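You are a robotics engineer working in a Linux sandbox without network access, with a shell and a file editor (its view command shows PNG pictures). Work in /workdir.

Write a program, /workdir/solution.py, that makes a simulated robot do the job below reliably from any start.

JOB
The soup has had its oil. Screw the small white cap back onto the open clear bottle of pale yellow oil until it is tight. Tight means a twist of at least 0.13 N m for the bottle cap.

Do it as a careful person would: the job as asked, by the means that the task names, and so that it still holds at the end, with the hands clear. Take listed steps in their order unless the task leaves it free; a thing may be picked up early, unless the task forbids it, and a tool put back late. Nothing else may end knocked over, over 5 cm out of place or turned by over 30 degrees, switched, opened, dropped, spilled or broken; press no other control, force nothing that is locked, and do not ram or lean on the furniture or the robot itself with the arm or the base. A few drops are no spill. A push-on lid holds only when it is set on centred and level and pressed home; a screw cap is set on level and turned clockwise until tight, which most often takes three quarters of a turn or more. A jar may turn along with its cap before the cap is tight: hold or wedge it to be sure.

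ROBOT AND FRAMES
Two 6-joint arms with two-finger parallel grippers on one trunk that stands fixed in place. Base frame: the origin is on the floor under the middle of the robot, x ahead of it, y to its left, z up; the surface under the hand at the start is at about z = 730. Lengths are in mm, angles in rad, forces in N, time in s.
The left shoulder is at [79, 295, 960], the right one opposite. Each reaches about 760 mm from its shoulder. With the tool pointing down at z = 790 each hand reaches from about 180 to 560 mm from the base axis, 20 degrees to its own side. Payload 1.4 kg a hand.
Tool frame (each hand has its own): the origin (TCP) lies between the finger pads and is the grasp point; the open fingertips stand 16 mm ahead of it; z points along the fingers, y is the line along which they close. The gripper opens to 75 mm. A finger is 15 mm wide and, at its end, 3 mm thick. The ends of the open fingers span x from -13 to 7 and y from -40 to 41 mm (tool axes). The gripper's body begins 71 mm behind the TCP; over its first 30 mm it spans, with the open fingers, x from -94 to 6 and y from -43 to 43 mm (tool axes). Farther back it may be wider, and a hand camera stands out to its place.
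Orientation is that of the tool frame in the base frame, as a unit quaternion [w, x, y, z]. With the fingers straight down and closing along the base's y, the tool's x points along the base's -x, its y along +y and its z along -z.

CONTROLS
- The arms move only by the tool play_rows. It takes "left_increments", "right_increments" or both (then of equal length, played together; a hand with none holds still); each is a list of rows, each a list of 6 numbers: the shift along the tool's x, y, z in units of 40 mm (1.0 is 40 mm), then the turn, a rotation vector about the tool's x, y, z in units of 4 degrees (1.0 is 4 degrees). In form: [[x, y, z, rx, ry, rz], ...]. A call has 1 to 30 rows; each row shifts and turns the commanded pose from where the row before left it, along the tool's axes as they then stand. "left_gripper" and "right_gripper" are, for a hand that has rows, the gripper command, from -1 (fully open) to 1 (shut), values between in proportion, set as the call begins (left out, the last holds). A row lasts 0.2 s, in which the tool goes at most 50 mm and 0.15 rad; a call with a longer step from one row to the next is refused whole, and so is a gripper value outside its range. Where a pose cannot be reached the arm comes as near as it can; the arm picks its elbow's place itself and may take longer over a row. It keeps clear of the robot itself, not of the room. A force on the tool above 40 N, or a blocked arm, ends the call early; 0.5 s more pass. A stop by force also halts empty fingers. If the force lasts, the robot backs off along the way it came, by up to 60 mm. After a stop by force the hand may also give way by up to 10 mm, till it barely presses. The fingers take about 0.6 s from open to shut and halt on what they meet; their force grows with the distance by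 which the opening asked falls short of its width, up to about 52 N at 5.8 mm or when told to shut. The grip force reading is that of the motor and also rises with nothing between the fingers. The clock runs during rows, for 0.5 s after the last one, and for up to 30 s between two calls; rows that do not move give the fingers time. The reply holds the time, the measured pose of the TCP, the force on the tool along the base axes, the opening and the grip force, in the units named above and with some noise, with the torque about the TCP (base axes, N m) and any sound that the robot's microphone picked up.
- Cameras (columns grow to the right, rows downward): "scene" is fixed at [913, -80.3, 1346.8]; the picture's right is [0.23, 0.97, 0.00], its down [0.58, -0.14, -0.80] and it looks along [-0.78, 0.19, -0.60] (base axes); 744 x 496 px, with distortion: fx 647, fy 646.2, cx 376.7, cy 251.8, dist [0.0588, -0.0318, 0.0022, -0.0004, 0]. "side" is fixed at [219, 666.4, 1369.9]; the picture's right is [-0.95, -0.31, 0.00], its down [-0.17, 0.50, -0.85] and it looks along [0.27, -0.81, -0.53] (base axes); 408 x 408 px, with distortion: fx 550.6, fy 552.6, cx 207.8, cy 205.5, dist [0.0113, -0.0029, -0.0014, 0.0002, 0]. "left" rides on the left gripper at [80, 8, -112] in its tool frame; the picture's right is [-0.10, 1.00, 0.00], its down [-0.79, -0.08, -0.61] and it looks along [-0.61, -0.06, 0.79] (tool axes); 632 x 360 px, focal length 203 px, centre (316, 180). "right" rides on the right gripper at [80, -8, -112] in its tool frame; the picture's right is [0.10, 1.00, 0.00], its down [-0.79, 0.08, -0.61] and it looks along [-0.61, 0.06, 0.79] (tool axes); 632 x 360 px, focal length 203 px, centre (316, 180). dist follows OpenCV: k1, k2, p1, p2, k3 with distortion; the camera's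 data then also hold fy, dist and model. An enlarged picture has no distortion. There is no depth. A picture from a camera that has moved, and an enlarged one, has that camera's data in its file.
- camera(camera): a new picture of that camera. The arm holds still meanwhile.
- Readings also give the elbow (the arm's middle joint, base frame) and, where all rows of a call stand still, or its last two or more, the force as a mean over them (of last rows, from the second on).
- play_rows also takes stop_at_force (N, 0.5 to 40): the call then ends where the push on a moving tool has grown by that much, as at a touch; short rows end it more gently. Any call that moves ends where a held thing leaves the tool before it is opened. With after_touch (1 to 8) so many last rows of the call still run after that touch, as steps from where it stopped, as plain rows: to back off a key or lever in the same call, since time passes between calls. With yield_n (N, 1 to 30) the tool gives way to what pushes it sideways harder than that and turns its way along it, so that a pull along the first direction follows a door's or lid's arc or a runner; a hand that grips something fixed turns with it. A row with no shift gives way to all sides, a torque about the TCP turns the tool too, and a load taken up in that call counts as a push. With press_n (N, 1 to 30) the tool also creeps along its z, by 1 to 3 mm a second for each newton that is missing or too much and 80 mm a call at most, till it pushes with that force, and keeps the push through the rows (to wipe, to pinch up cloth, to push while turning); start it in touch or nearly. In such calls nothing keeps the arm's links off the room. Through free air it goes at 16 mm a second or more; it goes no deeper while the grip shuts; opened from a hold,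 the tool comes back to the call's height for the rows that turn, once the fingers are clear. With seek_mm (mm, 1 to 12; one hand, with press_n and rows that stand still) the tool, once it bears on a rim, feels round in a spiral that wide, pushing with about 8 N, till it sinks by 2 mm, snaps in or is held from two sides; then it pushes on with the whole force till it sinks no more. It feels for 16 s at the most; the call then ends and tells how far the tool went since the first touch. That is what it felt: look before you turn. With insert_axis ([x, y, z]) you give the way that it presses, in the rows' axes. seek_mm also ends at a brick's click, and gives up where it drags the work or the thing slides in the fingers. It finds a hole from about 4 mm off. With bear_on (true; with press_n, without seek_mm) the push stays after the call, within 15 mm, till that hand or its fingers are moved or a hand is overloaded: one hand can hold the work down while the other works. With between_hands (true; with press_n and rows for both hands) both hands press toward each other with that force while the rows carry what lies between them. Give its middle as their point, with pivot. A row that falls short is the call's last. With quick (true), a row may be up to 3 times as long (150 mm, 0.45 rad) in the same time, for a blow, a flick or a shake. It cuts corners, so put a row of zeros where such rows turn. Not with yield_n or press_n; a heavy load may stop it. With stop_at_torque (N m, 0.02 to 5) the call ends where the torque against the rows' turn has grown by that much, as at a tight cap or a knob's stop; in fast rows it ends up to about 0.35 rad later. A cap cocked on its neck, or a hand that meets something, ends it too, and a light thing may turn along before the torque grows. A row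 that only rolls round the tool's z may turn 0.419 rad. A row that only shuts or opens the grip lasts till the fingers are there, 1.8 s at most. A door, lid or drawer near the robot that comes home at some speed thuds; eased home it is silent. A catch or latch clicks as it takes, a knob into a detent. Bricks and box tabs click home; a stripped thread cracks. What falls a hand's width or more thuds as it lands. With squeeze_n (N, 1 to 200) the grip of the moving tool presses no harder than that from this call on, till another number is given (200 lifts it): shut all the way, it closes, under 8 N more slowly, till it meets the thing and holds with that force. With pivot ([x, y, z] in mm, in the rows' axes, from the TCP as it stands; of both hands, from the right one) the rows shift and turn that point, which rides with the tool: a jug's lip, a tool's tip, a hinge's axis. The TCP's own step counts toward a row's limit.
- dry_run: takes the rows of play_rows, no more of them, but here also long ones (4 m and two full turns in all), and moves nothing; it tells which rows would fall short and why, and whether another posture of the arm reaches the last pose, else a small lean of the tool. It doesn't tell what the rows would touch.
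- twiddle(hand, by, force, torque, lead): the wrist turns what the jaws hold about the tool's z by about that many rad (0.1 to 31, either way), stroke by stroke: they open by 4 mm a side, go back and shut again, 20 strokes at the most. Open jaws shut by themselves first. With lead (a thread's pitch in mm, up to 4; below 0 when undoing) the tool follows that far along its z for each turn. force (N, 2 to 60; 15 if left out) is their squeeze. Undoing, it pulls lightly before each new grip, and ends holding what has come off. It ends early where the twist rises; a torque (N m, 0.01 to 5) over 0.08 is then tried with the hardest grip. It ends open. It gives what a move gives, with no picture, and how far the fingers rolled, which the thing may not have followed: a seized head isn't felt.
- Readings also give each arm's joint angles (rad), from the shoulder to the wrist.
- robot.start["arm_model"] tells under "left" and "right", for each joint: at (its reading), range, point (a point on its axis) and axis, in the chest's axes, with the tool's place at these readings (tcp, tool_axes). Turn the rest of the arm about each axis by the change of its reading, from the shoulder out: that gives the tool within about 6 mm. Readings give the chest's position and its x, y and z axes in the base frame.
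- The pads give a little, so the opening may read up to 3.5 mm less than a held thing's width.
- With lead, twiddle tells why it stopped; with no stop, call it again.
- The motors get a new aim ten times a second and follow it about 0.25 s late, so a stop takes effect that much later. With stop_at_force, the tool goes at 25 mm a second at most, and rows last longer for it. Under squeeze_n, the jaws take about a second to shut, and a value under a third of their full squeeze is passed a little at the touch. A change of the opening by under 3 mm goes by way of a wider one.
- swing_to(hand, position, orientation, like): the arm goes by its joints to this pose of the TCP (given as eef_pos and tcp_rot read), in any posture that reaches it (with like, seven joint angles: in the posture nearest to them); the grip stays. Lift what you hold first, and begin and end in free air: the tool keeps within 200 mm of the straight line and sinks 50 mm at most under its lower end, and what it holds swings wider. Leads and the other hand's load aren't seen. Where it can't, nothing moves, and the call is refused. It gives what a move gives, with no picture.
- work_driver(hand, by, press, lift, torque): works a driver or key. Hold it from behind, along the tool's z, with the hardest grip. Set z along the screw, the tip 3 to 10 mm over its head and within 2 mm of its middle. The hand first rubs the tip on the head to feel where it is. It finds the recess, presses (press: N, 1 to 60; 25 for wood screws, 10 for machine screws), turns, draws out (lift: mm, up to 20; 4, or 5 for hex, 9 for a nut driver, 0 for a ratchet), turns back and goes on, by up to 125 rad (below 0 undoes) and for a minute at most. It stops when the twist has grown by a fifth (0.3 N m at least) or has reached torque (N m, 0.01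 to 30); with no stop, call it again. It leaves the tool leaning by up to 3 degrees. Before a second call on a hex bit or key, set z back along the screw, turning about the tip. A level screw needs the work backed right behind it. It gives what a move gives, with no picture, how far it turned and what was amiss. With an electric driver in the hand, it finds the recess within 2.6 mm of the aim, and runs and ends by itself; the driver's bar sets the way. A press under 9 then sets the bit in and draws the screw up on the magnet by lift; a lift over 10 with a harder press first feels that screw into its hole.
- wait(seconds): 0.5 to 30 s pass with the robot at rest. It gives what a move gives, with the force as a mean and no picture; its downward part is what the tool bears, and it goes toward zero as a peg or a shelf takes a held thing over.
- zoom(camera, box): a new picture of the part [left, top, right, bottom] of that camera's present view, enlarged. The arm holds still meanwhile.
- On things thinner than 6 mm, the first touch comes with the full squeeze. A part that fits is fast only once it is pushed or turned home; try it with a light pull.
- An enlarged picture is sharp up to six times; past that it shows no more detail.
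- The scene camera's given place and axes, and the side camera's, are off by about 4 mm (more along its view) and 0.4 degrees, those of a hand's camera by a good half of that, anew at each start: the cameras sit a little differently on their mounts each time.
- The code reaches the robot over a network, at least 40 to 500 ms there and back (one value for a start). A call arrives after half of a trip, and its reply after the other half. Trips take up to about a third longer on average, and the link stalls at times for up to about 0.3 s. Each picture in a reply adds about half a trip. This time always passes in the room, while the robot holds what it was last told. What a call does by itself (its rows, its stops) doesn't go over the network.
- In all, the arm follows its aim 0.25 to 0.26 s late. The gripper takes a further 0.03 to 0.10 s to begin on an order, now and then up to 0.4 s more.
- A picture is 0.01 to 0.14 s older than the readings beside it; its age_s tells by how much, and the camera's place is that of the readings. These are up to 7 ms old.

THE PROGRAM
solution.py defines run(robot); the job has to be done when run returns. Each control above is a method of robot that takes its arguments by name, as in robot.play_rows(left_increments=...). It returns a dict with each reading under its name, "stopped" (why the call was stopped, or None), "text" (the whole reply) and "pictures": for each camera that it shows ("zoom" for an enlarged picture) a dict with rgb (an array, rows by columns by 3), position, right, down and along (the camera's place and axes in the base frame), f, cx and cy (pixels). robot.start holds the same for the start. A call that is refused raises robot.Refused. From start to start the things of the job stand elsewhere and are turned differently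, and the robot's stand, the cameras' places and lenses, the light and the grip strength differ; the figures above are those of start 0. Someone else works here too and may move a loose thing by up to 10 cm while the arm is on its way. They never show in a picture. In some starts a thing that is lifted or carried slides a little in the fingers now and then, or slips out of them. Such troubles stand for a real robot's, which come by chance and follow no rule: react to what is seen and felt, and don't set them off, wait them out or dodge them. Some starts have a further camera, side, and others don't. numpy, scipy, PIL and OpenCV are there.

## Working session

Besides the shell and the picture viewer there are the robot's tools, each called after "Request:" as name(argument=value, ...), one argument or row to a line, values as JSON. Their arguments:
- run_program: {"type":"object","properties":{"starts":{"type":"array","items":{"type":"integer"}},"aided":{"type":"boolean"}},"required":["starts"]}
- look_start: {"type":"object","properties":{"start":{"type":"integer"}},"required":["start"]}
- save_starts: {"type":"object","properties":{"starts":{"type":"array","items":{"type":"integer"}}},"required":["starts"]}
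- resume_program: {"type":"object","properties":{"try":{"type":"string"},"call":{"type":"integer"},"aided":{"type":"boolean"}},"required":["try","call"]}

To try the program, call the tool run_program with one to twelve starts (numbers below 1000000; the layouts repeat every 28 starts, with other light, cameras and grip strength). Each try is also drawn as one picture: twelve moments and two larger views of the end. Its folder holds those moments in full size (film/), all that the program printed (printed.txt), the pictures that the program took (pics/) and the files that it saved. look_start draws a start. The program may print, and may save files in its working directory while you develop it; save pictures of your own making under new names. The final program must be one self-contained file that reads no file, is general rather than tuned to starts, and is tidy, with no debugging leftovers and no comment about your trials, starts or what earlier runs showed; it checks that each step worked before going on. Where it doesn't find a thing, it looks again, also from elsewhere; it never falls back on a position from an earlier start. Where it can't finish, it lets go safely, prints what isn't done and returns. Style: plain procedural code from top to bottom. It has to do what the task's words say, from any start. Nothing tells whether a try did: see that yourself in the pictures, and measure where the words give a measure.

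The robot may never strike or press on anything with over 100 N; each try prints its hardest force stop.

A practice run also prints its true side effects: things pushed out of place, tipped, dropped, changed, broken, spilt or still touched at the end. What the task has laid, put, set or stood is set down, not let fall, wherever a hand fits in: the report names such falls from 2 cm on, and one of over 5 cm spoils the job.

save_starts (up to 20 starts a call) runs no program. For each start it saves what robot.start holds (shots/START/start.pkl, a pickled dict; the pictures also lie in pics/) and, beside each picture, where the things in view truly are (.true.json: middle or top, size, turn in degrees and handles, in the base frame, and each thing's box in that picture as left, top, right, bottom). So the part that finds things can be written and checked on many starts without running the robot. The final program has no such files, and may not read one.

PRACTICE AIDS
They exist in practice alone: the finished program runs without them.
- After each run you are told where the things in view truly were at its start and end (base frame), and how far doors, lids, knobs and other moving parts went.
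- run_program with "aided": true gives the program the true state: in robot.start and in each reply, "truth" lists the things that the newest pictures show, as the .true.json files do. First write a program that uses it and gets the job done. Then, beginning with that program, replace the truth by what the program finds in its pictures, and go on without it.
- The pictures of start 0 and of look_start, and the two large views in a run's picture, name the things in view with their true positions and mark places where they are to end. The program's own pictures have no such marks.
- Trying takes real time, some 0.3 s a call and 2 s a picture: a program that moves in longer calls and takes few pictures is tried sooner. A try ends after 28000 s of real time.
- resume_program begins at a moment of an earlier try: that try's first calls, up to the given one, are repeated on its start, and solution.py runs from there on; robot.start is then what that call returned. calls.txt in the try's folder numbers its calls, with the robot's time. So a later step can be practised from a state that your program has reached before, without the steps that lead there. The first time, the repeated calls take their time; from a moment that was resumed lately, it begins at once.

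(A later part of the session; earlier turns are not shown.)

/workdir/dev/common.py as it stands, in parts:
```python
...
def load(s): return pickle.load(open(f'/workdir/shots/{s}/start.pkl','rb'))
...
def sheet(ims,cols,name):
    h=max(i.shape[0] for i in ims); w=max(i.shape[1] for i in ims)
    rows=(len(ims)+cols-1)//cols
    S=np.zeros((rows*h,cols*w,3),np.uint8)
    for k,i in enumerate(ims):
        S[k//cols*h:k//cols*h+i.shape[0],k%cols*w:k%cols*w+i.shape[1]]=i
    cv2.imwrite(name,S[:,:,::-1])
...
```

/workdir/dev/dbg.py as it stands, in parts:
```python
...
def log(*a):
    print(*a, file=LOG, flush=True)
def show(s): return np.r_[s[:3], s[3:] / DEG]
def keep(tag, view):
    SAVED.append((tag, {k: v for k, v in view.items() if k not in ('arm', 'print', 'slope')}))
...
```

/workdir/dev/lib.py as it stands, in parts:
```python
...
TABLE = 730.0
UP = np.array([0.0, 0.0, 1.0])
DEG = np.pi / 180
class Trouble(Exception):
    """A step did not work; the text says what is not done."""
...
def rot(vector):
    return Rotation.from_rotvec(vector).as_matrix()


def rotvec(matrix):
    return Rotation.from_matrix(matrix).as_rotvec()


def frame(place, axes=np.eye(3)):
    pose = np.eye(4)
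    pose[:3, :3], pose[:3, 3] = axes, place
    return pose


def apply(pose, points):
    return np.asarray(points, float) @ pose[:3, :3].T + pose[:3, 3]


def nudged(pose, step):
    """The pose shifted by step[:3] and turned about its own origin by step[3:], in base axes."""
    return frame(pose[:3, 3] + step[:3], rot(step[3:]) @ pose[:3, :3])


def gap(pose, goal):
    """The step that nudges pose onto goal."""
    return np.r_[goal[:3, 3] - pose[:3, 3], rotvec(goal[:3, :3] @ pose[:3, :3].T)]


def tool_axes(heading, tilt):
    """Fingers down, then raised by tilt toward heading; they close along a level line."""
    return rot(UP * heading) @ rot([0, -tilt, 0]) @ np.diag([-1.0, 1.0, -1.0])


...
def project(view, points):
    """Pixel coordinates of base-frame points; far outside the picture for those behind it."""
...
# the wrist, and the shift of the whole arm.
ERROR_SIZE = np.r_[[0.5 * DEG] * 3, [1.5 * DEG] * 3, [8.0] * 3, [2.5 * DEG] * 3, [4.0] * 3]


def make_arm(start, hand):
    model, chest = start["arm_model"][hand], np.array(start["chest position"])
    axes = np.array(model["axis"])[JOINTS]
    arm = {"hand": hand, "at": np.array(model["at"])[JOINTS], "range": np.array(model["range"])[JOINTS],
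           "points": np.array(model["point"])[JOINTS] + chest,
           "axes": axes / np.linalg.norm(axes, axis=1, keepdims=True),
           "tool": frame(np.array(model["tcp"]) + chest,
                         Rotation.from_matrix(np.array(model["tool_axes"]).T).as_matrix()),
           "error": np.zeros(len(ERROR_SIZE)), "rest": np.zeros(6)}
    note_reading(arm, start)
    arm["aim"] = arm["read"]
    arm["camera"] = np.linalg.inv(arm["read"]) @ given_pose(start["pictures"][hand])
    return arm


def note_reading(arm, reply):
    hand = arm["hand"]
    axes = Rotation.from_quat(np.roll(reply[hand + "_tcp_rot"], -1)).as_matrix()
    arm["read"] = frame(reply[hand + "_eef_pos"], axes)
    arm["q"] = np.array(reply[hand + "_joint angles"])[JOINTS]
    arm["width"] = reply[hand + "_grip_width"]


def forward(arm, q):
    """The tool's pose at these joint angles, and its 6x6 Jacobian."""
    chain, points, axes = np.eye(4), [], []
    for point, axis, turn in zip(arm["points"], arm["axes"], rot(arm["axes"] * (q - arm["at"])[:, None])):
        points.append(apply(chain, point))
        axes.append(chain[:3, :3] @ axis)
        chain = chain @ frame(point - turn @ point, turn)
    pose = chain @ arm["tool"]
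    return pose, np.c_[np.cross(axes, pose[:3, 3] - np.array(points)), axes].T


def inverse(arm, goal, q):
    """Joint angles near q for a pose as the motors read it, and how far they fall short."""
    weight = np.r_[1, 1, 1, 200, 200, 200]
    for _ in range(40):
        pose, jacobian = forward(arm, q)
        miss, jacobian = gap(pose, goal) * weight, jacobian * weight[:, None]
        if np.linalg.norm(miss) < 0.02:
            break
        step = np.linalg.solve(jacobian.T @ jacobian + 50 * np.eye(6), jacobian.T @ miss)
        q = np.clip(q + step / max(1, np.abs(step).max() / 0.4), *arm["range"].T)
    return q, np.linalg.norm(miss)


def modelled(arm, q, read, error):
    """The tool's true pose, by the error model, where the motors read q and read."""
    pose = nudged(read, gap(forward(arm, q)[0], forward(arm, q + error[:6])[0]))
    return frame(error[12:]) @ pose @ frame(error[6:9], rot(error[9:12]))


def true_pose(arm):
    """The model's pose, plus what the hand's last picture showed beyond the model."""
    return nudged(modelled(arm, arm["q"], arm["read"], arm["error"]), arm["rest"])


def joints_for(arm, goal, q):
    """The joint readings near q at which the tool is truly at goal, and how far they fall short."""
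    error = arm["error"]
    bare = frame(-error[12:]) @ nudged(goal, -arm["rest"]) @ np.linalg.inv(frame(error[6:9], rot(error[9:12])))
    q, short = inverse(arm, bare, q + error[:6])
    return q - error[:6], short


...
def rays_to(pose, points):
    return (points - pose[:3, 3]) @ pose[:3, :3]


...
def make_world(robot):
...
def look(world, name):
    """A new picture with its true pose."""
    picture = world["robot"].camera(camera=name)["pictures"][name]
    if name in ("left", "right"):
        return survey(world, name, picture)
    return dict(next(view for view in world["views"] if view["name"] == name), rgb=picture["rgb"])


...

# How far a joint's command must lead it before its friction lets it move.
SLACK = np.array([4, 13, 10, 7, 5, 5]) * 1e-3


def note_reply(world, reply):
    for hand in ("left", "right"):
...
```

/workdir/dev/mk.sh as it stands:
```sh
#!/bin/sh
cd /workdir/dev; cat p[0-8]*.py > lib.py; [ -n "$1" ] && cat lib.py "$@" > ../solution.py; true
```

```bash
cd /workdir/dev; for f in e2.py e3.py e5.py e6.py e7.py e8.py; do echo "#### $f"; cat $f; done; ls /workdir/runs; cat /workdir/shots/0/pics/000_scene.true.json | head -c 2500
```

```text
#### e2.py


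def job(robot):
    w = make_world(robot); L, R = w['left'], w['right']
    B = np.array([404., 75, 730]); C = np.array([590., 90, 745])
    def shot(tag, pt, rad, c='left'):
        v = look(w, c) if c in ('left', 'right') else [x for x in w['views'] if x['name'] == c][0]
        z = close_up(w, v, np.array(pt, float), rad); keep(tag + '_' + c, v); keep(tag + '_' + c + '_z', z); return z
    def go(arm, g, **k):
        move(w, arm, g, **k); settle(w, arm, g); log('settled', show(gap(true_pose(arm), g)))
    go(L, frame([440, 170, 950], tool_axes(-20 * DEG, 0))); z = shot('b', B + [0, 0, 144], 40)
    M, s = measure_mouth(z, B + [0, 0, 144], 15, 0.5); log('mouth', M, s)
    A = tool_axes(-21 * DEG, 30 * DEG)
    move(w, L, frame([540, 150, 950], A))
    grip(w, L, 48)
    go(L, frame(C + [0, 0, 45], A)); z = shot('c0', C, 40)
    C, s = measure_cap(z, C, 25, 0.5); log('cap', C, s)
    go(L, frame(C + [0, 0, 22], A)); z = shot('c1', C, 30)
    C, s = measure_cap(z, C, 8, 0.5); log('cap', C, s)
    G = frame(C + [0, 0, 3] - 5 * level(-21 * DEG), A)
    go(L, G); z = shot('c2', C, 30); log('cap', *measure_cap(z, C, 8, 0.5)); shot('c2', C, 40, 'scene')
    grip(w, L, 0, 20); z = shot('c3', C, 30); log('cap', *measure_cap(z, C, 8, 0.5))
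    inhand = np.linalg.inv(true_pose(L)) @ frame(C)
    move(w, L, nudged(G, np.r_[0, 0, 50, 0, 0, 0]))
    P = np.array([500., 210, 745])
    A2 = tool_axes(-10 * DEG, 30 * DEG); G2 = frame(P + [0, 0, 3] - 5 * level(-10 * DEG), A2)
    go(L, nudged(G2, np.r_[0, 0, 25, 0, 0, 0])); z = shot('c4', apply(true_pose(L), inhand[:3, 3]), 30)
    go(L, G2); z = shot('c5', P, 30); grip(w, L, 48)
    A = tool_axes(20 * DEG, 0)
    move(w, L, nudged(G2, np.r_[0, 0, 30, 0, 0, 0]))
    go(L, frame(P + [0, 0, 25], A)); z = shot('c6', P, 30)
    C, s = measure_cap(z, P, 15, 0.5); log('cap', C, s)
    G = frame(C + [0, 0, 4], A)
    go(L, G); z = shot('c7', C, 30); log('cap', *measure_cap(z, C, 8, 0.5))
    grip(w, L, 0, 20); z = shot('c8', C, 30); C, s = measure_cap(z, C, 8, 0.5); log('cap', C, s); shot('c8', C, 40, 'scene')
    inhand = np.linalg.inv(true_pose(L)) @ frame(C); log('inhand', inhand[:3, 3])
    move(w, L, frame([480, 210, 930], A)); z = shot('c9', apply(true_pose(L), inhand[:3, 3]), 30)
    B = M - [0, 0, 144]
    hd = 53 * DEG; A = tool_axes(hd, 73 * DEG)
    G = frame(B + [0, 0, 78] - 9 * level(hd), A)
    pre = frame(G[:3, 3] - 50 * level(hd), A)
    move(w, R, frame(pre[:3, 3] + [0, 0, 130], tool_axes(hd, 50 * DEG))); shot('r0', B + [0, 0, 80], 80, 'right')
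    go(R, pre); shot('r2', B + [0, 0, 80], 80, 'right')
    go(R, G); grip(w, R, 0, 10); grip(w, R, 0); shot('r4', B + [0, 0, 80], 80, 'right')
    A = tool_axes(70 * DEG, 0)
    go(L, frame(M + [0, 0, 55], A)); z = shot('m0', M + [0, 0, 20], 50); M, s = measure_mouth(z, M, 12, 0.5); log('mouth', M, s)
    go(L, frame(M + [0, 0, 38], A) @ frame(-inhand[:3, 3])); z = shot('m1', M + [0, 0, 15], 40); M, s = measure_mouth(z, M, 6, 0.5); log('mouth', M, s)
    shot('m1', M, 50, 'right'); shot('m1', M, 60, 'scene'); shot('m1', M, 60, 'side')
    stash(w, 'w', M=M, inhand=inhand)
#### e3.py


def job(robot):
    w, x = unstash(robot, '009_start27/w.pkl'); L, R = w['left'], w['right']; M, inhand = x['M'], x['inhand']
    def shot(tag, pt, rad, c='scene'):
        v = look(w, c) if c in ('left', 'right') else [x for x in w['views'] if x['name'] == c][0]
        z = close_up(w, v, np.array(pt, float), rad); keep(tag + '_' + c + '_z', z); return z
    def cap(): return (true_pose(L) @ inhand)[:3, 3] - M
    def state(tag): log(tag, 'cap', cap(), 'aim-read', show(gap(L['read'], L['aim'])), 'R', R['read'][:3, 3])
    A = tool_axes(70 * DEG, 0)
    G = frame(M + [0, 0, 16], A) @ frame(-inhand[:3, 3])
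    move(w, L, G, shift=8); state('above'); shot('a', M, 30)
    play(w, L, [L['aim']] * 3, press_n=8, seek_mm=5); state('sought'); shot('s', M, 30); shot('s', M, 30, 'left')
    play(w, L, [L['aim']] * 2); state('still'); shot('s2', M, 30)
    stash(w, 'w', M=M, inhand=inhand)
#### e5.py


def job(robot):
    w, x = unstash(robot, '012_start27/w.pkl'); L, R = w['left'], w['right']; M, inhand = x['M'], x['inhand']
    import re
    log('L', L['read'], 'R', R['read'], 'Rtrue', true_pose(R), 'Ltrue', true_pose(L))
    base = L['read']
    for dh in range(40, -150, -20):
        start = base @ frame([0, 0, -40], rot(UP * -dh * DEG))
        aims = [base @ frame([0, 0, -40]), start] + [start @ frame([0, 0, 3 * k]) for k in range(1, 25)]
        rows = []; a = base
        for aim in aims:
            s = np.linalg.inv(a) @ aim; rows.append([*(s[:3, 3] / 40), *(rotvec(s[:3, :3]) / (4 * DEG))]); a = aim
        t = robot.robot.dry_run(left_increments=rows)['text']
        log(70 + dh, [l for l in t.split('\n') if not l.startswith(('left_', 'right_', 'chest', 't:'))][0][:230])
#### e6.py


def job(robot):
    w, x = unstash(robot, '012_start27/w.pkl'); L, R = w['left'], w['right']; M, inhand = x['M'], x['inhand']
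    robot.quiet = True
    def shot(tag, pt, rad, c='scene'):
        v = look(w, c) if c in ('left', 'right') else [x for x in w['views'] if x['name'] == c][0]
        z = close_up(w, v, np.array(pt, float), rad); keep(tag + '_' + c + '_z', z); return z
    def cap(): return (true_pose(L) @ inhand)[:3, 3] - M
    def head(): a = true_pose(L)[:3, 0]; return np.arctan2(-a[1], -a[0]) / DEG
    def state(tag, r): log(tag, f'h={head():.1f}', 'cap', cap(), 'lead', show(gap(L['read'], L['aim'])).round(1), 'F', r['left_force'], r['left_moment'], 'R', R['read'][:3, 3], r['right_moment'][2], r['stopped'] or '', [l for l in r['text'].split('\n') if not l.startswith(('left_', 'right_', 'chest', 't:')) and 'joints allow' not in l] or '')
    centre = (true_pose(L) @ inhand)[:3, 3]
    def pose(h, z): return frame([*centre[:2], z], tool_axes(h * DEG, 0)) @ frame(-inhand[:3, 3])
    for stroke in range(6):
        grip(w, L, 0, 35)
        z = M[2] + cap()[2]
        for h in (55, 40, 25, 10):
            r = move(w, L, pose(h, z - 6), turn=0.06, stop_at_torque=0.25); state(f's{stroke}', r)
            if r['stopped']: break
        shot(f's{stroke}', M, 30)
        if r['stopped']: break
        z = M[2] + cap()[2]
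        move(w, L, pose(10, z + 1)); grip(w, L, 38)
        r = move(w, L, pose(70, z)); settle(w, L, pose(70, z), 1.5); state('back', r)
    stash(w, 'w', M=M, inhand=inhand)
#### e7.py


def job(robot):
    w, x = unstash(robot, '012_start27/w.pkl'); L, R = w['left'], w['right']; M, inhand = x['M'], x['inhand']
    r = robot.play_rows(left_increments=[[0, 0, 0, 0, 0, 1]] * 8, stop_at_torque=0.02)
    log({k: v for k, v in r.items() if k not in ('text', 'truth', 'pictures')}); log(r['text']); 
    r = robot.camera(camera='left'); log([t for t in r['truth']] if 'truth' in r else None)
    r = robot.play_rows(left_increments=[[0, 0, 0, 0, 0, 0]] * 8, press_n=4)
    r = robot.play_rows(left_increments=[[0, 0, 0, 0, 0, 0]] * 3)
    r = robot.play_rows(left_increments=[[0, 0, 0.05, 0, 0, 0]] * 10, stop_at_force=3)
    r = robot.play_rows(left_increments=[[0, 0, 0, 0, 0, 0]] * 3)
#### e8.py


def job(robot):
    w = make_world(robot); L, R = w['left'], w['right']; robot.quiet = True
    M = np.array([568., -34, 877])
    def shot(tag, pt, rad, c='left'):
        v = look(w, c) if c in ('left', 'right') else [x for x in w['views'] if x['name'] == c][0]
        z = close_up(w, v, np.array(pt, float), rad); keep(tag + '_' + c, v); keep(tag + '_' + c + '_z', z); return z
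    def go(arm, g, **k):
        move(w, arm, g, **k); settle(w, arm, g, 1.5); log('settled', show(gap(true_pose(arm), g)))
    move(w, R, frame([260, -260, 1000], tool_axes(10 * DEG, 0)))
    go(L, frame([400, 150, 950], tool_axes(-20 * DEG, 0))); shot('a', M, 60)
    A = tool_axes(-33 * DEG, 40 * DEG)
    go(L, frame(M - 40 * level(-33 * DEG) + [0, 0, 60], A)); z = shot('b', M, 50)
    log('free', *measure_mouth(z, M, 15, 20)); M, s = measure_mouth(z, M, 15, 0.5); log('mouth', M, s)
    grip(w, L, 56)
    G = frame(M - [0, 0, 17], A)
    go(L, nudged(G, np.r_[-25 * level(-33 * DEG) + [0, 0, 35], 0, 0, 0])); z = shot('c', M, 50); log('mouth', *measure_mouth(z, M, 10, 0.5))
    go(L, G); z = shot('d', M, 50); log('mouth', *measure_mouth(z, M, 10, 0.5))
    robot.quiet = False
    grip(w, L, 0, 10); grip(w, L, 0); z = shot('e', M, 50); shot('e', M, 80, 'scene')
    move(w, L, nudged(G, np.r_[0, 0, 28, 0, 0, 0]), shift=8); z = shot('f', M, 50); shot('f', M, 120, 'scene'); log(show(gap(G, true_pose(L))))
    P = frame([420, 190, 857], tool_axes(-15 * DEG, 40 * DEG))
    move(w, L, nudged(P, np.r_[0, 0, 28, 0, 0, 0]), shift=12); z = shot('g', P[:3, 3], 50); shot('g', P[:3, 3] - [0, 0, 30], 120, 'scene')
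    move(w, L, nudged(P, np.r_[0, 0, -3, 0, 0, 0]), shift=4); log(show(gap(P, true_pose(L))))
    grip(w, L, 56); z = shot('h', P[:3, 3], 50)
    move(w, L, nudged(P, np.r_[0, 0, 70, 0, 0, 0])); robot.quiet = True
    go(L, frame([420, 190, 930], tool_axes(20 * DEG, 0))); z = shot('i', [420, 190, 874], 50); M, s = measure_mouth(z, np.array([420., 190, 874]), 15, 0.5); log('mouth', M, s)
    move(w, L, frame([400, 260, 990], tool_axes(20 * DEG, 0)))
    stash(w, 'w', M=M)
003_start7
004_start0
005_start0
005_start10
005_start11
006_start5
007_start17
008_start27
009_start27
010_start27
011_start27
012_start27
013_start27
014_start27
015_start27
016_start27
017_start26
{"time_s": 0.0, "things": [{"name": "almond oil bottle", "centre": [328.0, 46.0, 802.0], "size": [36.0, 36.0, 144.0], "yaw": 109.0, "tilt": 0, "foot_top_z": [730.0, 874.0], "box": [344, 253, 378, 357]}, {"name": "marrow piece", "centre": [411.0, -191.0, 825.0], "size": [25.0, 8.0, 6.0], "yaw": 90.0, "tilt": 4, "foot_top_z": [821.0, 828.0], "box": [146, 374, 164, 380]}, {"name": "green pepper piece", "centre": [439.0, -152.0, 824.0], "size": [30.0, 25.0, 6.0], "yaw": 90.0, "tilt": 1, "foot_top_z": [821.0, 827.0], "box": [187, 386, 205, 398]}, {"name": "cabbage piece", "centre": [455.0, -124.0, 825.0], "size": [14.0, 14.0, 4.0], "yaw": 90.0, "tilt": 1, "foot_top_z": [823.0, 828.0], "box": [219, 392, 231, 401]}, {"name": "onion piece", "centre": [454.0, -136.0, 825.0], "size": [10.0, 16.0, 5.0], "yaw": 90.0, "tilt": 5, "foot_top_z": [822.0, 828.0], "box": [210, 395, 216, 401]}, {"name": "tomato piece", "centre": [434.0, -194.0, 821.0], "size": [38.0, 28.0, 12.0], "yaw": 90.0, "tilt": 1, "foot_top_z": [815.0, 828.0], "box": [136, 381, 167, 402]}, {"name": "marrow piece", "centre": [450.0, -173.0, 823.0], "size":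 [21.0, 22.0, 11.0], "yaw": 90.0, "tilt": 8, "foot_top_z": [816.0, 831.0], "box": [164, 395, 184, 409]}, {"name": "salt shaker", "centre": [360.0, 370.0, 774.0], "size": [42.0, 42.0, 88.0], "yaw": 100.0, "tilt": 0, "foot_top_z": [730.0, 818.0], "box": [584, 268, 627, 332]}, {"name": "green pepper piece", "centre": [427.0, -222.0, 825.0], "size": [17.0, 13.0, 4.0], "yaw": 90.0, "tilt": 2, "foot_top_z": [823.0, 827.0], "box": [121, 390, 128, 397]}, {"name": "onion piece", "centre": [471.0, -105.0, 823.0], "size": [16.0, 22.0, 10.0], "yaw": 90.0, "tilt": 7, "foot_top_z": [816.0, 830.0], "box": [238, 399, 249, 410]}, {"name": "cabbage piece", "centre": [468.0, -150.0, 825.0], "size": [13.0, 21.0, 5.0], "yaw": 90.0, "tilt": 1, "foot_top_z": [823.0, 828.0], "box": [191, 401, 204, 418]}, {"name": "green pepper piece", "centre": [470.0, -164.0, 825.0], "size": [14.0, 11.0, 4.0], "yaw": 90.0, "tilt": 2, "foot_top_z": [823.0, 827.0], "box": [178, 411, 189, 419]}, {"name": "onion piece", "centre": [478.0, -130.0, 823.0], "size": [20.0, 22.0, 8.0], "yaw": 90.0, "tilt": 1, "foot_top_z": [819.0, 827.0], "box": [213, 409, 227, 420]}, {"name": "bottle cap", "centre": [403.0, -305.0, 867.0], "size": [30.0, 29.0, 25.0], "yaw": 87.0, "tilt": 0, "foot_top_z": [854.0, 879.0], "box": [3, 344, 45, 385]}, {"name": "marrow piece", "centre": [448.0, -231.0, 824.0], "size": [25.0
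```

View /workdir/start0/pics/000_scene.png

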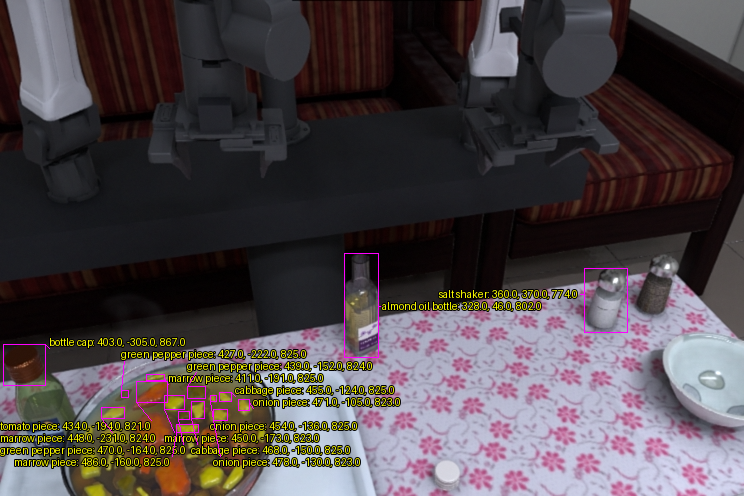

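View /workdir/v/a.png

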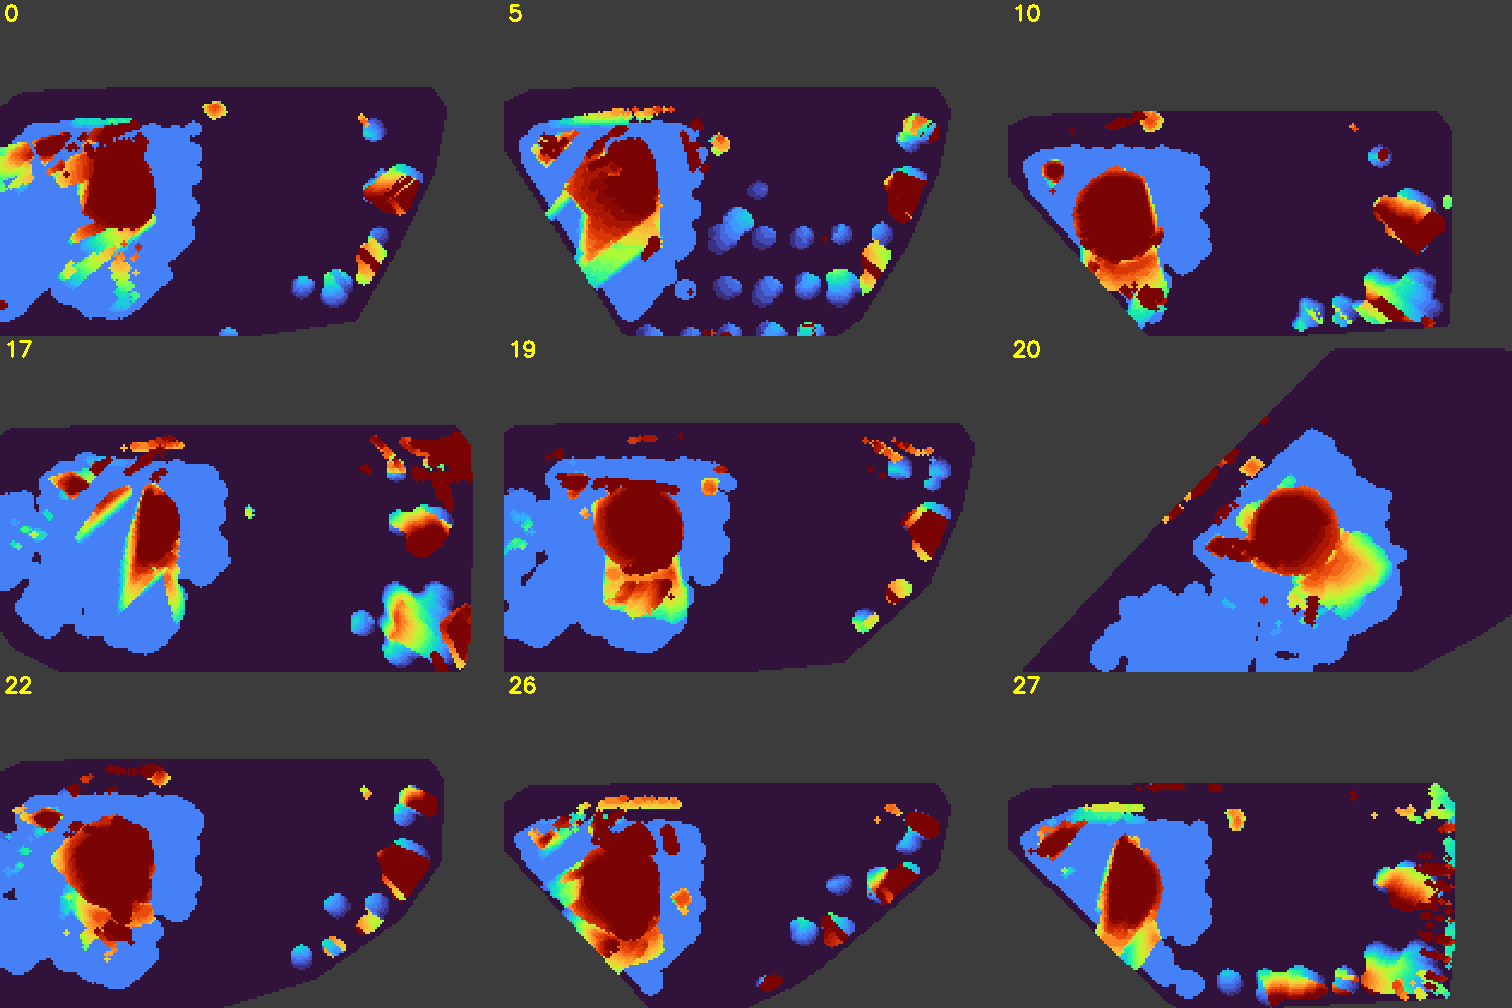

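```bash
cd /workdir/dev; grep -rh "out of reach" ../runs/*/log.txt | head -3 | cut -c1-700; python3 - <<'E'
import pickle, numpy as np
np.set_printoptions(precision=2,suppress=True,linewidth=200)
w=pickle.load(open('/workdir/cache/0.pkl','rb'))
for h in ('left','right'):
    a=w[h]; print(h); print(a['at']); print(a['range'].T); print(a['points']); print(a['axes']); print(a['tool'])
for s in range(0,28,3):
    w=pickle.load(open(f'/workdir/cache/{s}.pkl','rb')); print(s,w['left']['read'][:3,3],w['right']['read'][:3,3],[ (v['name'],v['pose'][:3,3].round()) for v in w['views'][:-2]])
E
```

```text
  #3 t=153.9 play_ {left: 3, press_n: 8, seek_mm: 5} [408.9, 68.0, 888.7] F [0.3, -0.6, 1.2] [0.03, 0.02, -0.01] w 24.9 17.8 stopped in row 3 (left hand): it sank and bears again, or is held from two sides; the commanded pose is now the measured one left hand out of reach, approached as far as the arm can: row 3 (row 3: the arm would meet the robot's body; short by 0.0 mm and 0.0 rad) the left tool went since the first touch: [1.5, 1.3, -10.2] stopped in row 3 (left hand): it sank and bears again, or is held from two sides; the commanded pose is now the measured one
s3 h=49.6 cap [-0.27  2.44  0.96] lead [ -0.7  -1.8  -7.5   1.   -0.  -10. ] F [-3.1, 2.0, 1.2] [0.03, 0.02, 0.02] R [403.   72.6 811.3] 0.03  ['left hand out of reach, approached as far as the arm can: row 3 (row 3: the arm would meet the other arm; short by 1.0 mm and 0.052 rad)']
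s5 h=58.3 cap [ 2.95 -0.64 -0.53] lead [ -4.3   0.5  -8.9   1.9  -0.1 -18.7] F [-2.2, 1.2, 1.4] [0.03, 0.2, 0.54] R [406.2  70.2 811.4] -0.42  ['left hand out of reach, approached as far as the arm can: row 10 (row 10: the arm would meet the other arm; short by 1.0 mm and 0.052 rad)']
left
[0.25 0.19 1.6  1.35 1.58 0.25]
[[-2.58 -1.54  0.03 -1.54  0.03 -2.06]
 [ 3.02  2.06  3.05  1.54  3.11  2.06]]
[[  60.1  300.   919.3]
 [  79.5  295.   960.2]
 [ 126.9  282.9 1219.6]
 [ 371.2  220.6 1226.7]
 [ 409.8  210.8 1153. ]
 [ 371.8  220.7 1117.4]]
[[ 0.    0.   -1.  ]
 [ 0.25  0.97  0.  ]
 [ 0.25  0.97  0.  ]
 [ 0.25  0.97  0.  ]
 [ 0.97 -0.25  0.01]
 [-0.01 -0.01  1.  ]]
[[ -1.    -0.     0.01 328.7 ]
 [ -0.     1.     0.01 221.3 ]
 [ -0.01   0.01  -1.   986.1 ]
 [  0.     0.     0.     1.  ]]
right
[0.73 0.2  1.58 1.36 1.57 0.72]
[[-2.58 -1.54  0.03 -1.54  0.03 -2.06]
 [ 3.02  2.06  3.05  1.54  3.11  2.06]]
[[  60.1 -300.   919.3]
 [  75.  -286.7  960.2]
 [ 114.6 -251.5 1218.8]
 [ 302.9  -84.  1226.8]
 [ 332.8  -57.5 1153. ]
 [ 303.4  -83.6 1117.5]]
[[ 0.    0.    1.  ]
 [-0.66  0.75  0.  ]
 [-0.66  0.75  0.  ]
 [-0.66  0.75  0.  ]
 [-0.75 -0.66 -0.01]
 [ 0.01  0.   -1.  ]]
[[ -1.    -0.     0.01 260.1 ]
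 [ -0.     1.     0.   -83.6 ]
 [ -0.01   0.    -1.   986.2 ]
 [  0.     0.     0.     1.  ]]
0 [328.5 221.4 986. ] [260.1 -83.6 985.8] [('scene', array([ 912.,  -77., 1342.])), ('side', array([ 218.,  664., 1371.]))]
3 [309.3 121.6 986.6] [ 310.4 -121.6  986.6] [('scene', array([ 985., -152., 1317.])), ('side', array([ 921.,  773., 1499.]))]
6 [294.1 160.3 986. ] [ 315.6 -105.7  986.8] [('scene', array([1280.,   25., 1537.])), ('side', array([ 631., -514., 1350.]))]
9 [300.8 146.3 986.3] [ 317.3 -104.2  985.9] [('scene', array([1144., -274., 1641.])), ('side', array([ 416., -463., 1457.]))]
12 [ 308.   248.2 1009.4] [267.4 -67.8 989.5] [('scene', array([1130.,  144., 1723.])), ('side', array([ 704., -603., 1719.]))]
15 [323.7 224.8 985.7] [262.1 -79.  986. ] [('scene', array([1253., -238., 1569.])), ('side', array([ 105.,  857., 1574.]))]
18 [ 295.9  154.6 1008.6] [ 308.7 -135.5  989.6] [('scene', array([ 988.,  125., 1357.])), ('side', array([ 721., -546., 1315.]))]
21 [ 259.5   91.2 1028.8] [ 290.5 -163.7  988.8] [('scene', array([1195.,  -70., 1608.])), ('side', array([ 212.,  464., 1388.]))]
24 [ 283.9  175.  1021.8] [267.  -61.7 985.8] [('scene', array([ 795., -398., 1358.])), ('side', array([ 943.,  288., 1355.]))]
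27 [293.7 159.7 986. ] [ 267.   -59.8 1018. ] [('scene', array([1252.,  103., 1565.])), ('side', array([ 408., -538., 1371.]))]
```

```bash
cd /workdir/dev; python3 - <<'E'
from common import *
ims=[]
for s in (17,27):
    p=load(s)['pictures']
    for c in ('left','right','side'):
        if c in p: ims.append(cv2.resize(p[c]['rgb'],(int(p[c]['rgb'].shape[1]*300/p[c]['rgb'].shape[0]),300)))
        else: ims.append(np.zeros((10,10,3),np.uint8))
sheet(ims,3,'/workdir/v/a.png')
E
```

```text
(no output)
```

View /workdir/v/a.png

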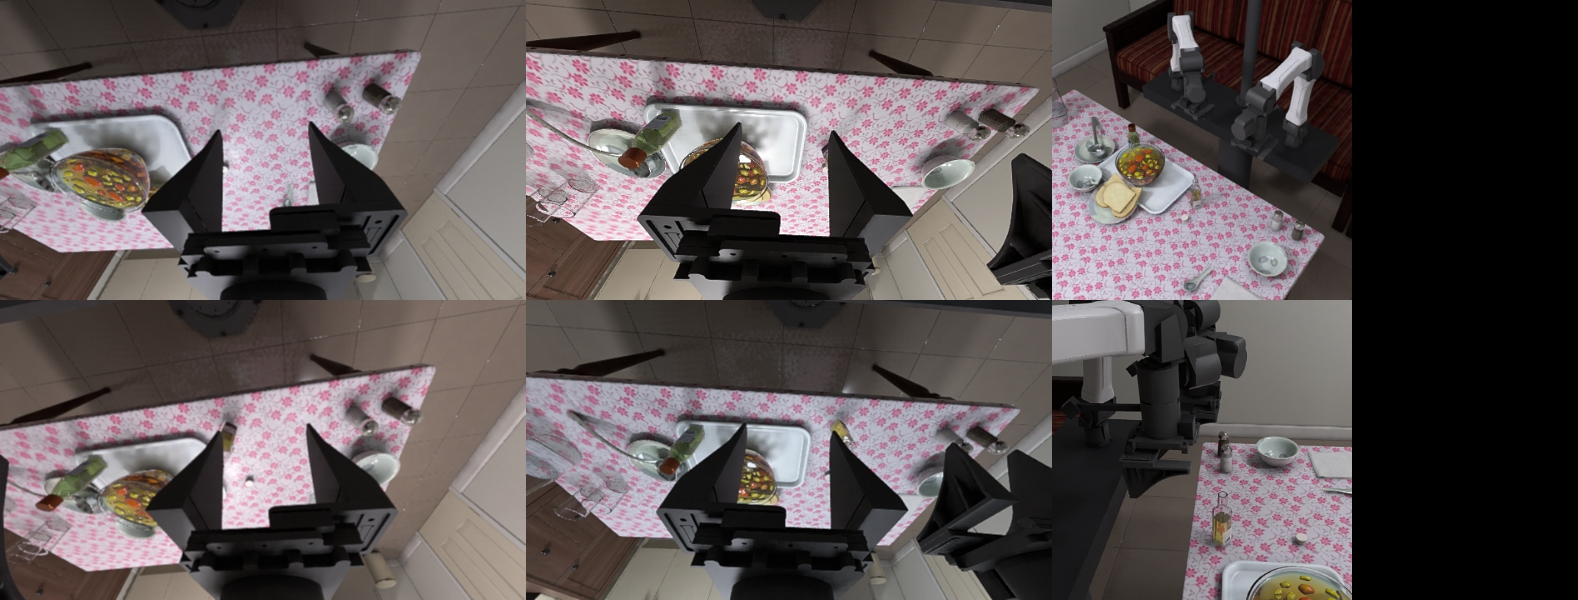

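```bash
cd /workdir/dev; python3 - <<'E'
s=open('p2_arm.py').read()
old=s[s.index('def forward(arm, q):'):s.index('def inverse(')]
new='''def linkage(arm, q):
    """The tool's pose at these joint angles, and a point and the direction of each joint's axis."""
    chain, points, axes = np.eye(4), [], []
    for point, axis, turn in zip(arm["points"], arm["axes"], rot(arm["axes"] * (q - arm["at"])[:, None])):
        points.append(apply(chain, point))
        axes.append(chain[:3, :3] @ axis)
        chain = chain @ frame(point - turn @ point, turn)
    return chain @ arm["tool"], np.array(points), np.array(axes)


def forward(arm, q):
    return linkage(arm, q)[0]


'''
s=s.replace(old,new)
s=s.replace('''        pose, jacobian = forward(arm, q)
        miss, jacobian = gap(pose, goal) * weight, jacobian * weight[:, None]
''','''        pose, points, axes = linkage(arm, q)
        miss = gap(pose, goal) * weight
        jacobian = np.c_[np.cross(axes, pose[:3, 3] - points), axes].T * weight[:, None]
''')
s=s.replace('gap(forward(arm, q)[0], forward(arm, q + error[:6])[0])','gap(forward(arm, q), forward(arm, q + error[:6]))')
s=s.replace('''"error": np.zeros(len(ERROR_SIZE)), "rest": np.zeros(6)}''','''"error": np.zeros(len(ERROR_SIZE)), "rest": np.zeros(6), "leads": np.outer([-0.8, 0.8], SLACK)}''')
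s=s.replace('''

def make_arm(''','''# How far a joint's command must lead it before its friction lets it move.
SLACK = np.array([4, 13, 10, 7, 5, 5]) * 1e-3


def make_arm(''')
s=s.replace('''[4.0] * 3]
# How''','''[4.0] * 3]
# How''')
s+='''def hand_parts(arm, opening):
    """Points that fill each convex part of the hand, in the tool frame."""
    near, side = opening / 2, arm["camera"][1, 3]
    wide = max(45, near + 28)
    # Each part runs from one cross-section (x from, x to, y from, y to, z) to another.
    sections = [[(-94, 7, -wide, wide, -56), (-94, 7, -wide, wide, -90)],
                [(-75, -13, -31, 31, -90), (-75, -13, -31, 31, -136)],
                [(-120, -13, -33, 33, -136), (-120, -13, -33, 33, -200)],
                [(-85, 10, -40, 40, -200), (-85, 35, -40, 40, -310)],
                [(-13, 76, side - 12, side + 12, -120), (-13, 76, side - 12, side + 12, -136)],
                [(70, 100, side - 15, side + 15, -113), (70, 100, side - 15, side + 15, -137)]]
    for sign in (-1, 1):
        finger = [(front, 7, sign * near, sign * (near + thick), z)
                  for front, thick, z in ((-5, 3, 16), (-40, 16, -22), (-94, 28, -56))]
        sections += [finger[:2], finger[1:]]
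    a, b, c = np.mgrid[0:1:9j, 0:1:9j, 0:1:7j].reshape(3, -1, 1)
    first, last = np.array(sections, float).transpose(1, 2, 0)[:, :, None]
    x0, x1, y0, y1, z = first + c * (last - first)
    return np.stack([x0 + a * (x1 - x0), y0 + b * (y1 - y0), z], -1).transpose(1, 0, 2)


'''
open('p2_arm.py','w').write(s)
E
cat > p4_move.py <<'E'
# ---------------------------------------------------------------- moving

SAFE_HEIGHT = TABLE + 178
OPEN = 75.0


def play(world, arm, aims, **options):
    """Plays one row for each aim (a pose as the motors read it)."""
    for first in range(0, len(aims), 30):
        rows = []
        for aim in aims[first:first + 30]:
            step = np.linalg.inv(arm["aim"]) @ aim
            rows.append([*(step[:3, 3] / 40), *(rotvec(step[:3, :3]) / (4 * DEG))])
            arm["aim"] = aim
        reply = world["robot"].play_rows(**{arm["hand"] + "_increments": rows}, **options)
        for hand in ("left", "right"):
            note_reading(world[hand], reply)
        if reply["stopped"] or "out of reach" in reply["text"]:
            arm["aim"] = arm["read"]
            return dict(reply, stopped=reply["stopped"] or "out of reach")
    return reply


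def steps_to(start, goal, shift, turn):
    step = gap(start, goal)
    count = int(np.ceil(max(np.linalg.norm(step[:3]) / shift, np.linalg.norm(step[3:]) / turn, 1)))
    return [nudged(start, step * k / count) for k in range(1, count + 1)]


def present_lead(arm):
    return inverse(arm, arm["aim"], arm["q"])[0] - arm["q"]


def steer(world, arm, path, free=True, **options):
    """Takes the joints through these readings, each led by what its friction and load call for.

    A free move touches nothing: it must not be stopped, and it shows anew what leads are needed."""
    aims, q, leads = [arm["aim"]], arm["q"], arm["leads"]
    lead = np.clip(present_lead(arm), *leads)
    for next_q in path:
        lead, q = np.clip(lead + 4 * (next_q - q), *leads), next_q
        aims += steps_to(aims[-1], forward(arm, q + lead), 48, 0.145)
    reply = play(world, arm, aims[1:], **options)
    if free and reply["stopped"]:
        raise Trouble(f"the {arm['hand']} hand was stopped on its way: {reply['stopped']}")
    if free:
        needed = np.clip(present_lead(arm), -3 * SLACK, 3 * SLACK)
        low, high = np.where(lead == leads, needed, leads)
        arm["leads"] = np.array([np.minimum(low, needed), np.maximum(high, needed)])
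    return reply


def joint_path(arm, poses):
    path = [arm["q"]]
    for pose in poses:
        q, short = joints_for(arm, pose, path[-1])
        if short > 1:
            raise Trouble(f"the {arm['hand']} hand cannot reach {pose[:3, 3].round()}")
        path.append(q)
    return path[1:]


def move(world, arm, *goals, shift=25.0, turn=0.11, **options):
    """Straight lines through true poses."""
    poses = [true_pose(arm)]
    for goal in goals:
        poses += steps_to(poses[-1], goal, shift, turn)
    return steer(world, arm, joint_path(arm, poses[1:]), **options)


def settle(world, arm, goal, within=1.0):
    """Works the joints' friction off until the tool is truly at goal; returns what is left in mm."""
    for _ in range(6):
        left = gap(true_pose(arm), goal)
        if np.linalg.norm(left[:3]) < within and np.linalg.norm(left[3:]) < 0.015 * within:
            break
        miss = joint_path(arm, [goal])[0] - arm["q"]
        way, lead = np.sign(miss), present_lead(arm)
        middle = arm["leads"].mean(0)
        lead = np.where(np.abs(miss) > 0.0012, middle + way * np.maximum(0.6 * SLACK, way * (lead - middle)) + 0.8 * miss,
                        middle + 0.7 * (lead - middle))
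        play(world, arm, steps_to(arm["aim"], forward(arm, arm["q"] + lead), 20, 0.1))
    return np.linalg.norm(gap(true_pose(arm), goal)[:3])


def raised(pose, height):
    return frame(pose[:3, 3] + height * UP, pose[:3, :3])


def lowest(arm, pose):
    return apply(pose, hand_parts(arm, OPEN))[..., 2].min()


def travel(world, arm, goal):
    """By the joints, from one pose above everything on the table to another."""
    q = joint_path(arm, [goal])[0]
    count = int(np.abs(q - arm["q"]).max() / 0.09) + 1
    steer(world, arm, np.linspace(arm["q"], q, count + 1)[1:])


def grip(world, arm, opening, squeeze=200):
    """Sets the jaws' opening in mm and gives them time to get there."""
    options = {arm["hand"] + "_gripper": 1 - 2 * opening / OPEN, "squeeze_n": squeeze}
    play(world, arm, [arm["aim"]] * (3 if squeeze == 200 else 6), **options)
    return arm["width"]


E
cat >> p6_find.py <<'E'


def without_robot(world, view):
    """The view with both arms, as they stand now, painted black."""
    rgb, parts = view["rgb"].copy(), []
    for arm in (world["left"], world["right"]):
        joints = linkage(arm, arm["q"])[1][1:4, None] + np.mgrid[-50:50:3j, -50:50:3j, -50:50:3j].reshape(3, -1).T
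        parts += [*apply(true_pose(arm), hand_parts(arm, arm["width"])), joints[:2], joints[1:]]
    for part in parts:
        ahead = rays_to(view["pose"], part.reshape(-1, 3))[:, 2] > 15
        if ahead.any():
            outline = cv2.convexHull(project(view, part.reshape(-1, 3)[ahead]).astype(np.int32))
            cv2.fillConvexPoly(rgb, outline, (0, 0, 0))
            cv2.polylines(rgb, [outline], True, (0, 0, 0), 7)
    return dict(view, rgb=rgb)


E
cat > e9.py <<'E'


def job(robot):
    w = make_world(robot); L, R = w['left'], w['right']; robot.quiet = True
    for v in w['views']: keep('s' + v['name'], without_robot(w, v))
    def shot(c): keep(c, without_robot(w, look(w, c)))
    travel(w, L, frame([370, 300, 990], tool_axes(-10 * DEG, 0)))
    travel(w, R, frame([400, -130, 990], tool_axes(80 * DEG, 0))); shot('right')
    travel(w, R, frame([330, -340, 1000], tool_axes(0 * DEG, 0))); shot('right')
    for c in w['cameras'][:-2]: shot(c)
    travel(w, L, frame([480, 200, 970], tool_axes(30 * DEG, 10 * DEG))); shot('left')
    travel(w, L, frame([400, 60, 990], tool_axes(-60 * DEG, 0))); shot('left')
    rng = np.random.default_rng(1); E = []
    for base in (frame([420, 60, 930], tool_axes(30 * DEG, 0)), frame([560, 20, 940], tool_axes(-30 * DEG, 40 * DEG))):
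        travel(w, L, base)
        for k in range(10):
            g = nudged(base, np.r_[rng.normal(size=3) * [8, 8, 12], 0, 0, 0])
            if k % 2: L['leads'] = L['leads']
            n = robot.n; move(w, L, g, shift=10); e = gap(true_pose(L), g); s = settle(w, L, g)
            log(show(e).round(1), 'settled', round(s, 1), robot.n - n - 1, (L['leads'] * 1e3).round().astype(int).tolist())
E
./mk.sh dbg.py e9.py; python3 -c "
from lib import *
import pickle
w=pickle.load(open('/workdir/cache/0.pkl','rb')); p=hand_parts(w['left'],75); print(p.shape,p.min(1)[:3],p.max(1)[:3])"
```

```text
(10, 567, 3) [[ -94.   -65.5  -90. ]
 [ -75.   -31.  -136. ]
 [-120.   -33.  -200. ]] [[   7.    65.5  -56. ]
 [ -13.    31.   -90. ]
 [ -13.    33.  -136. ]]
```

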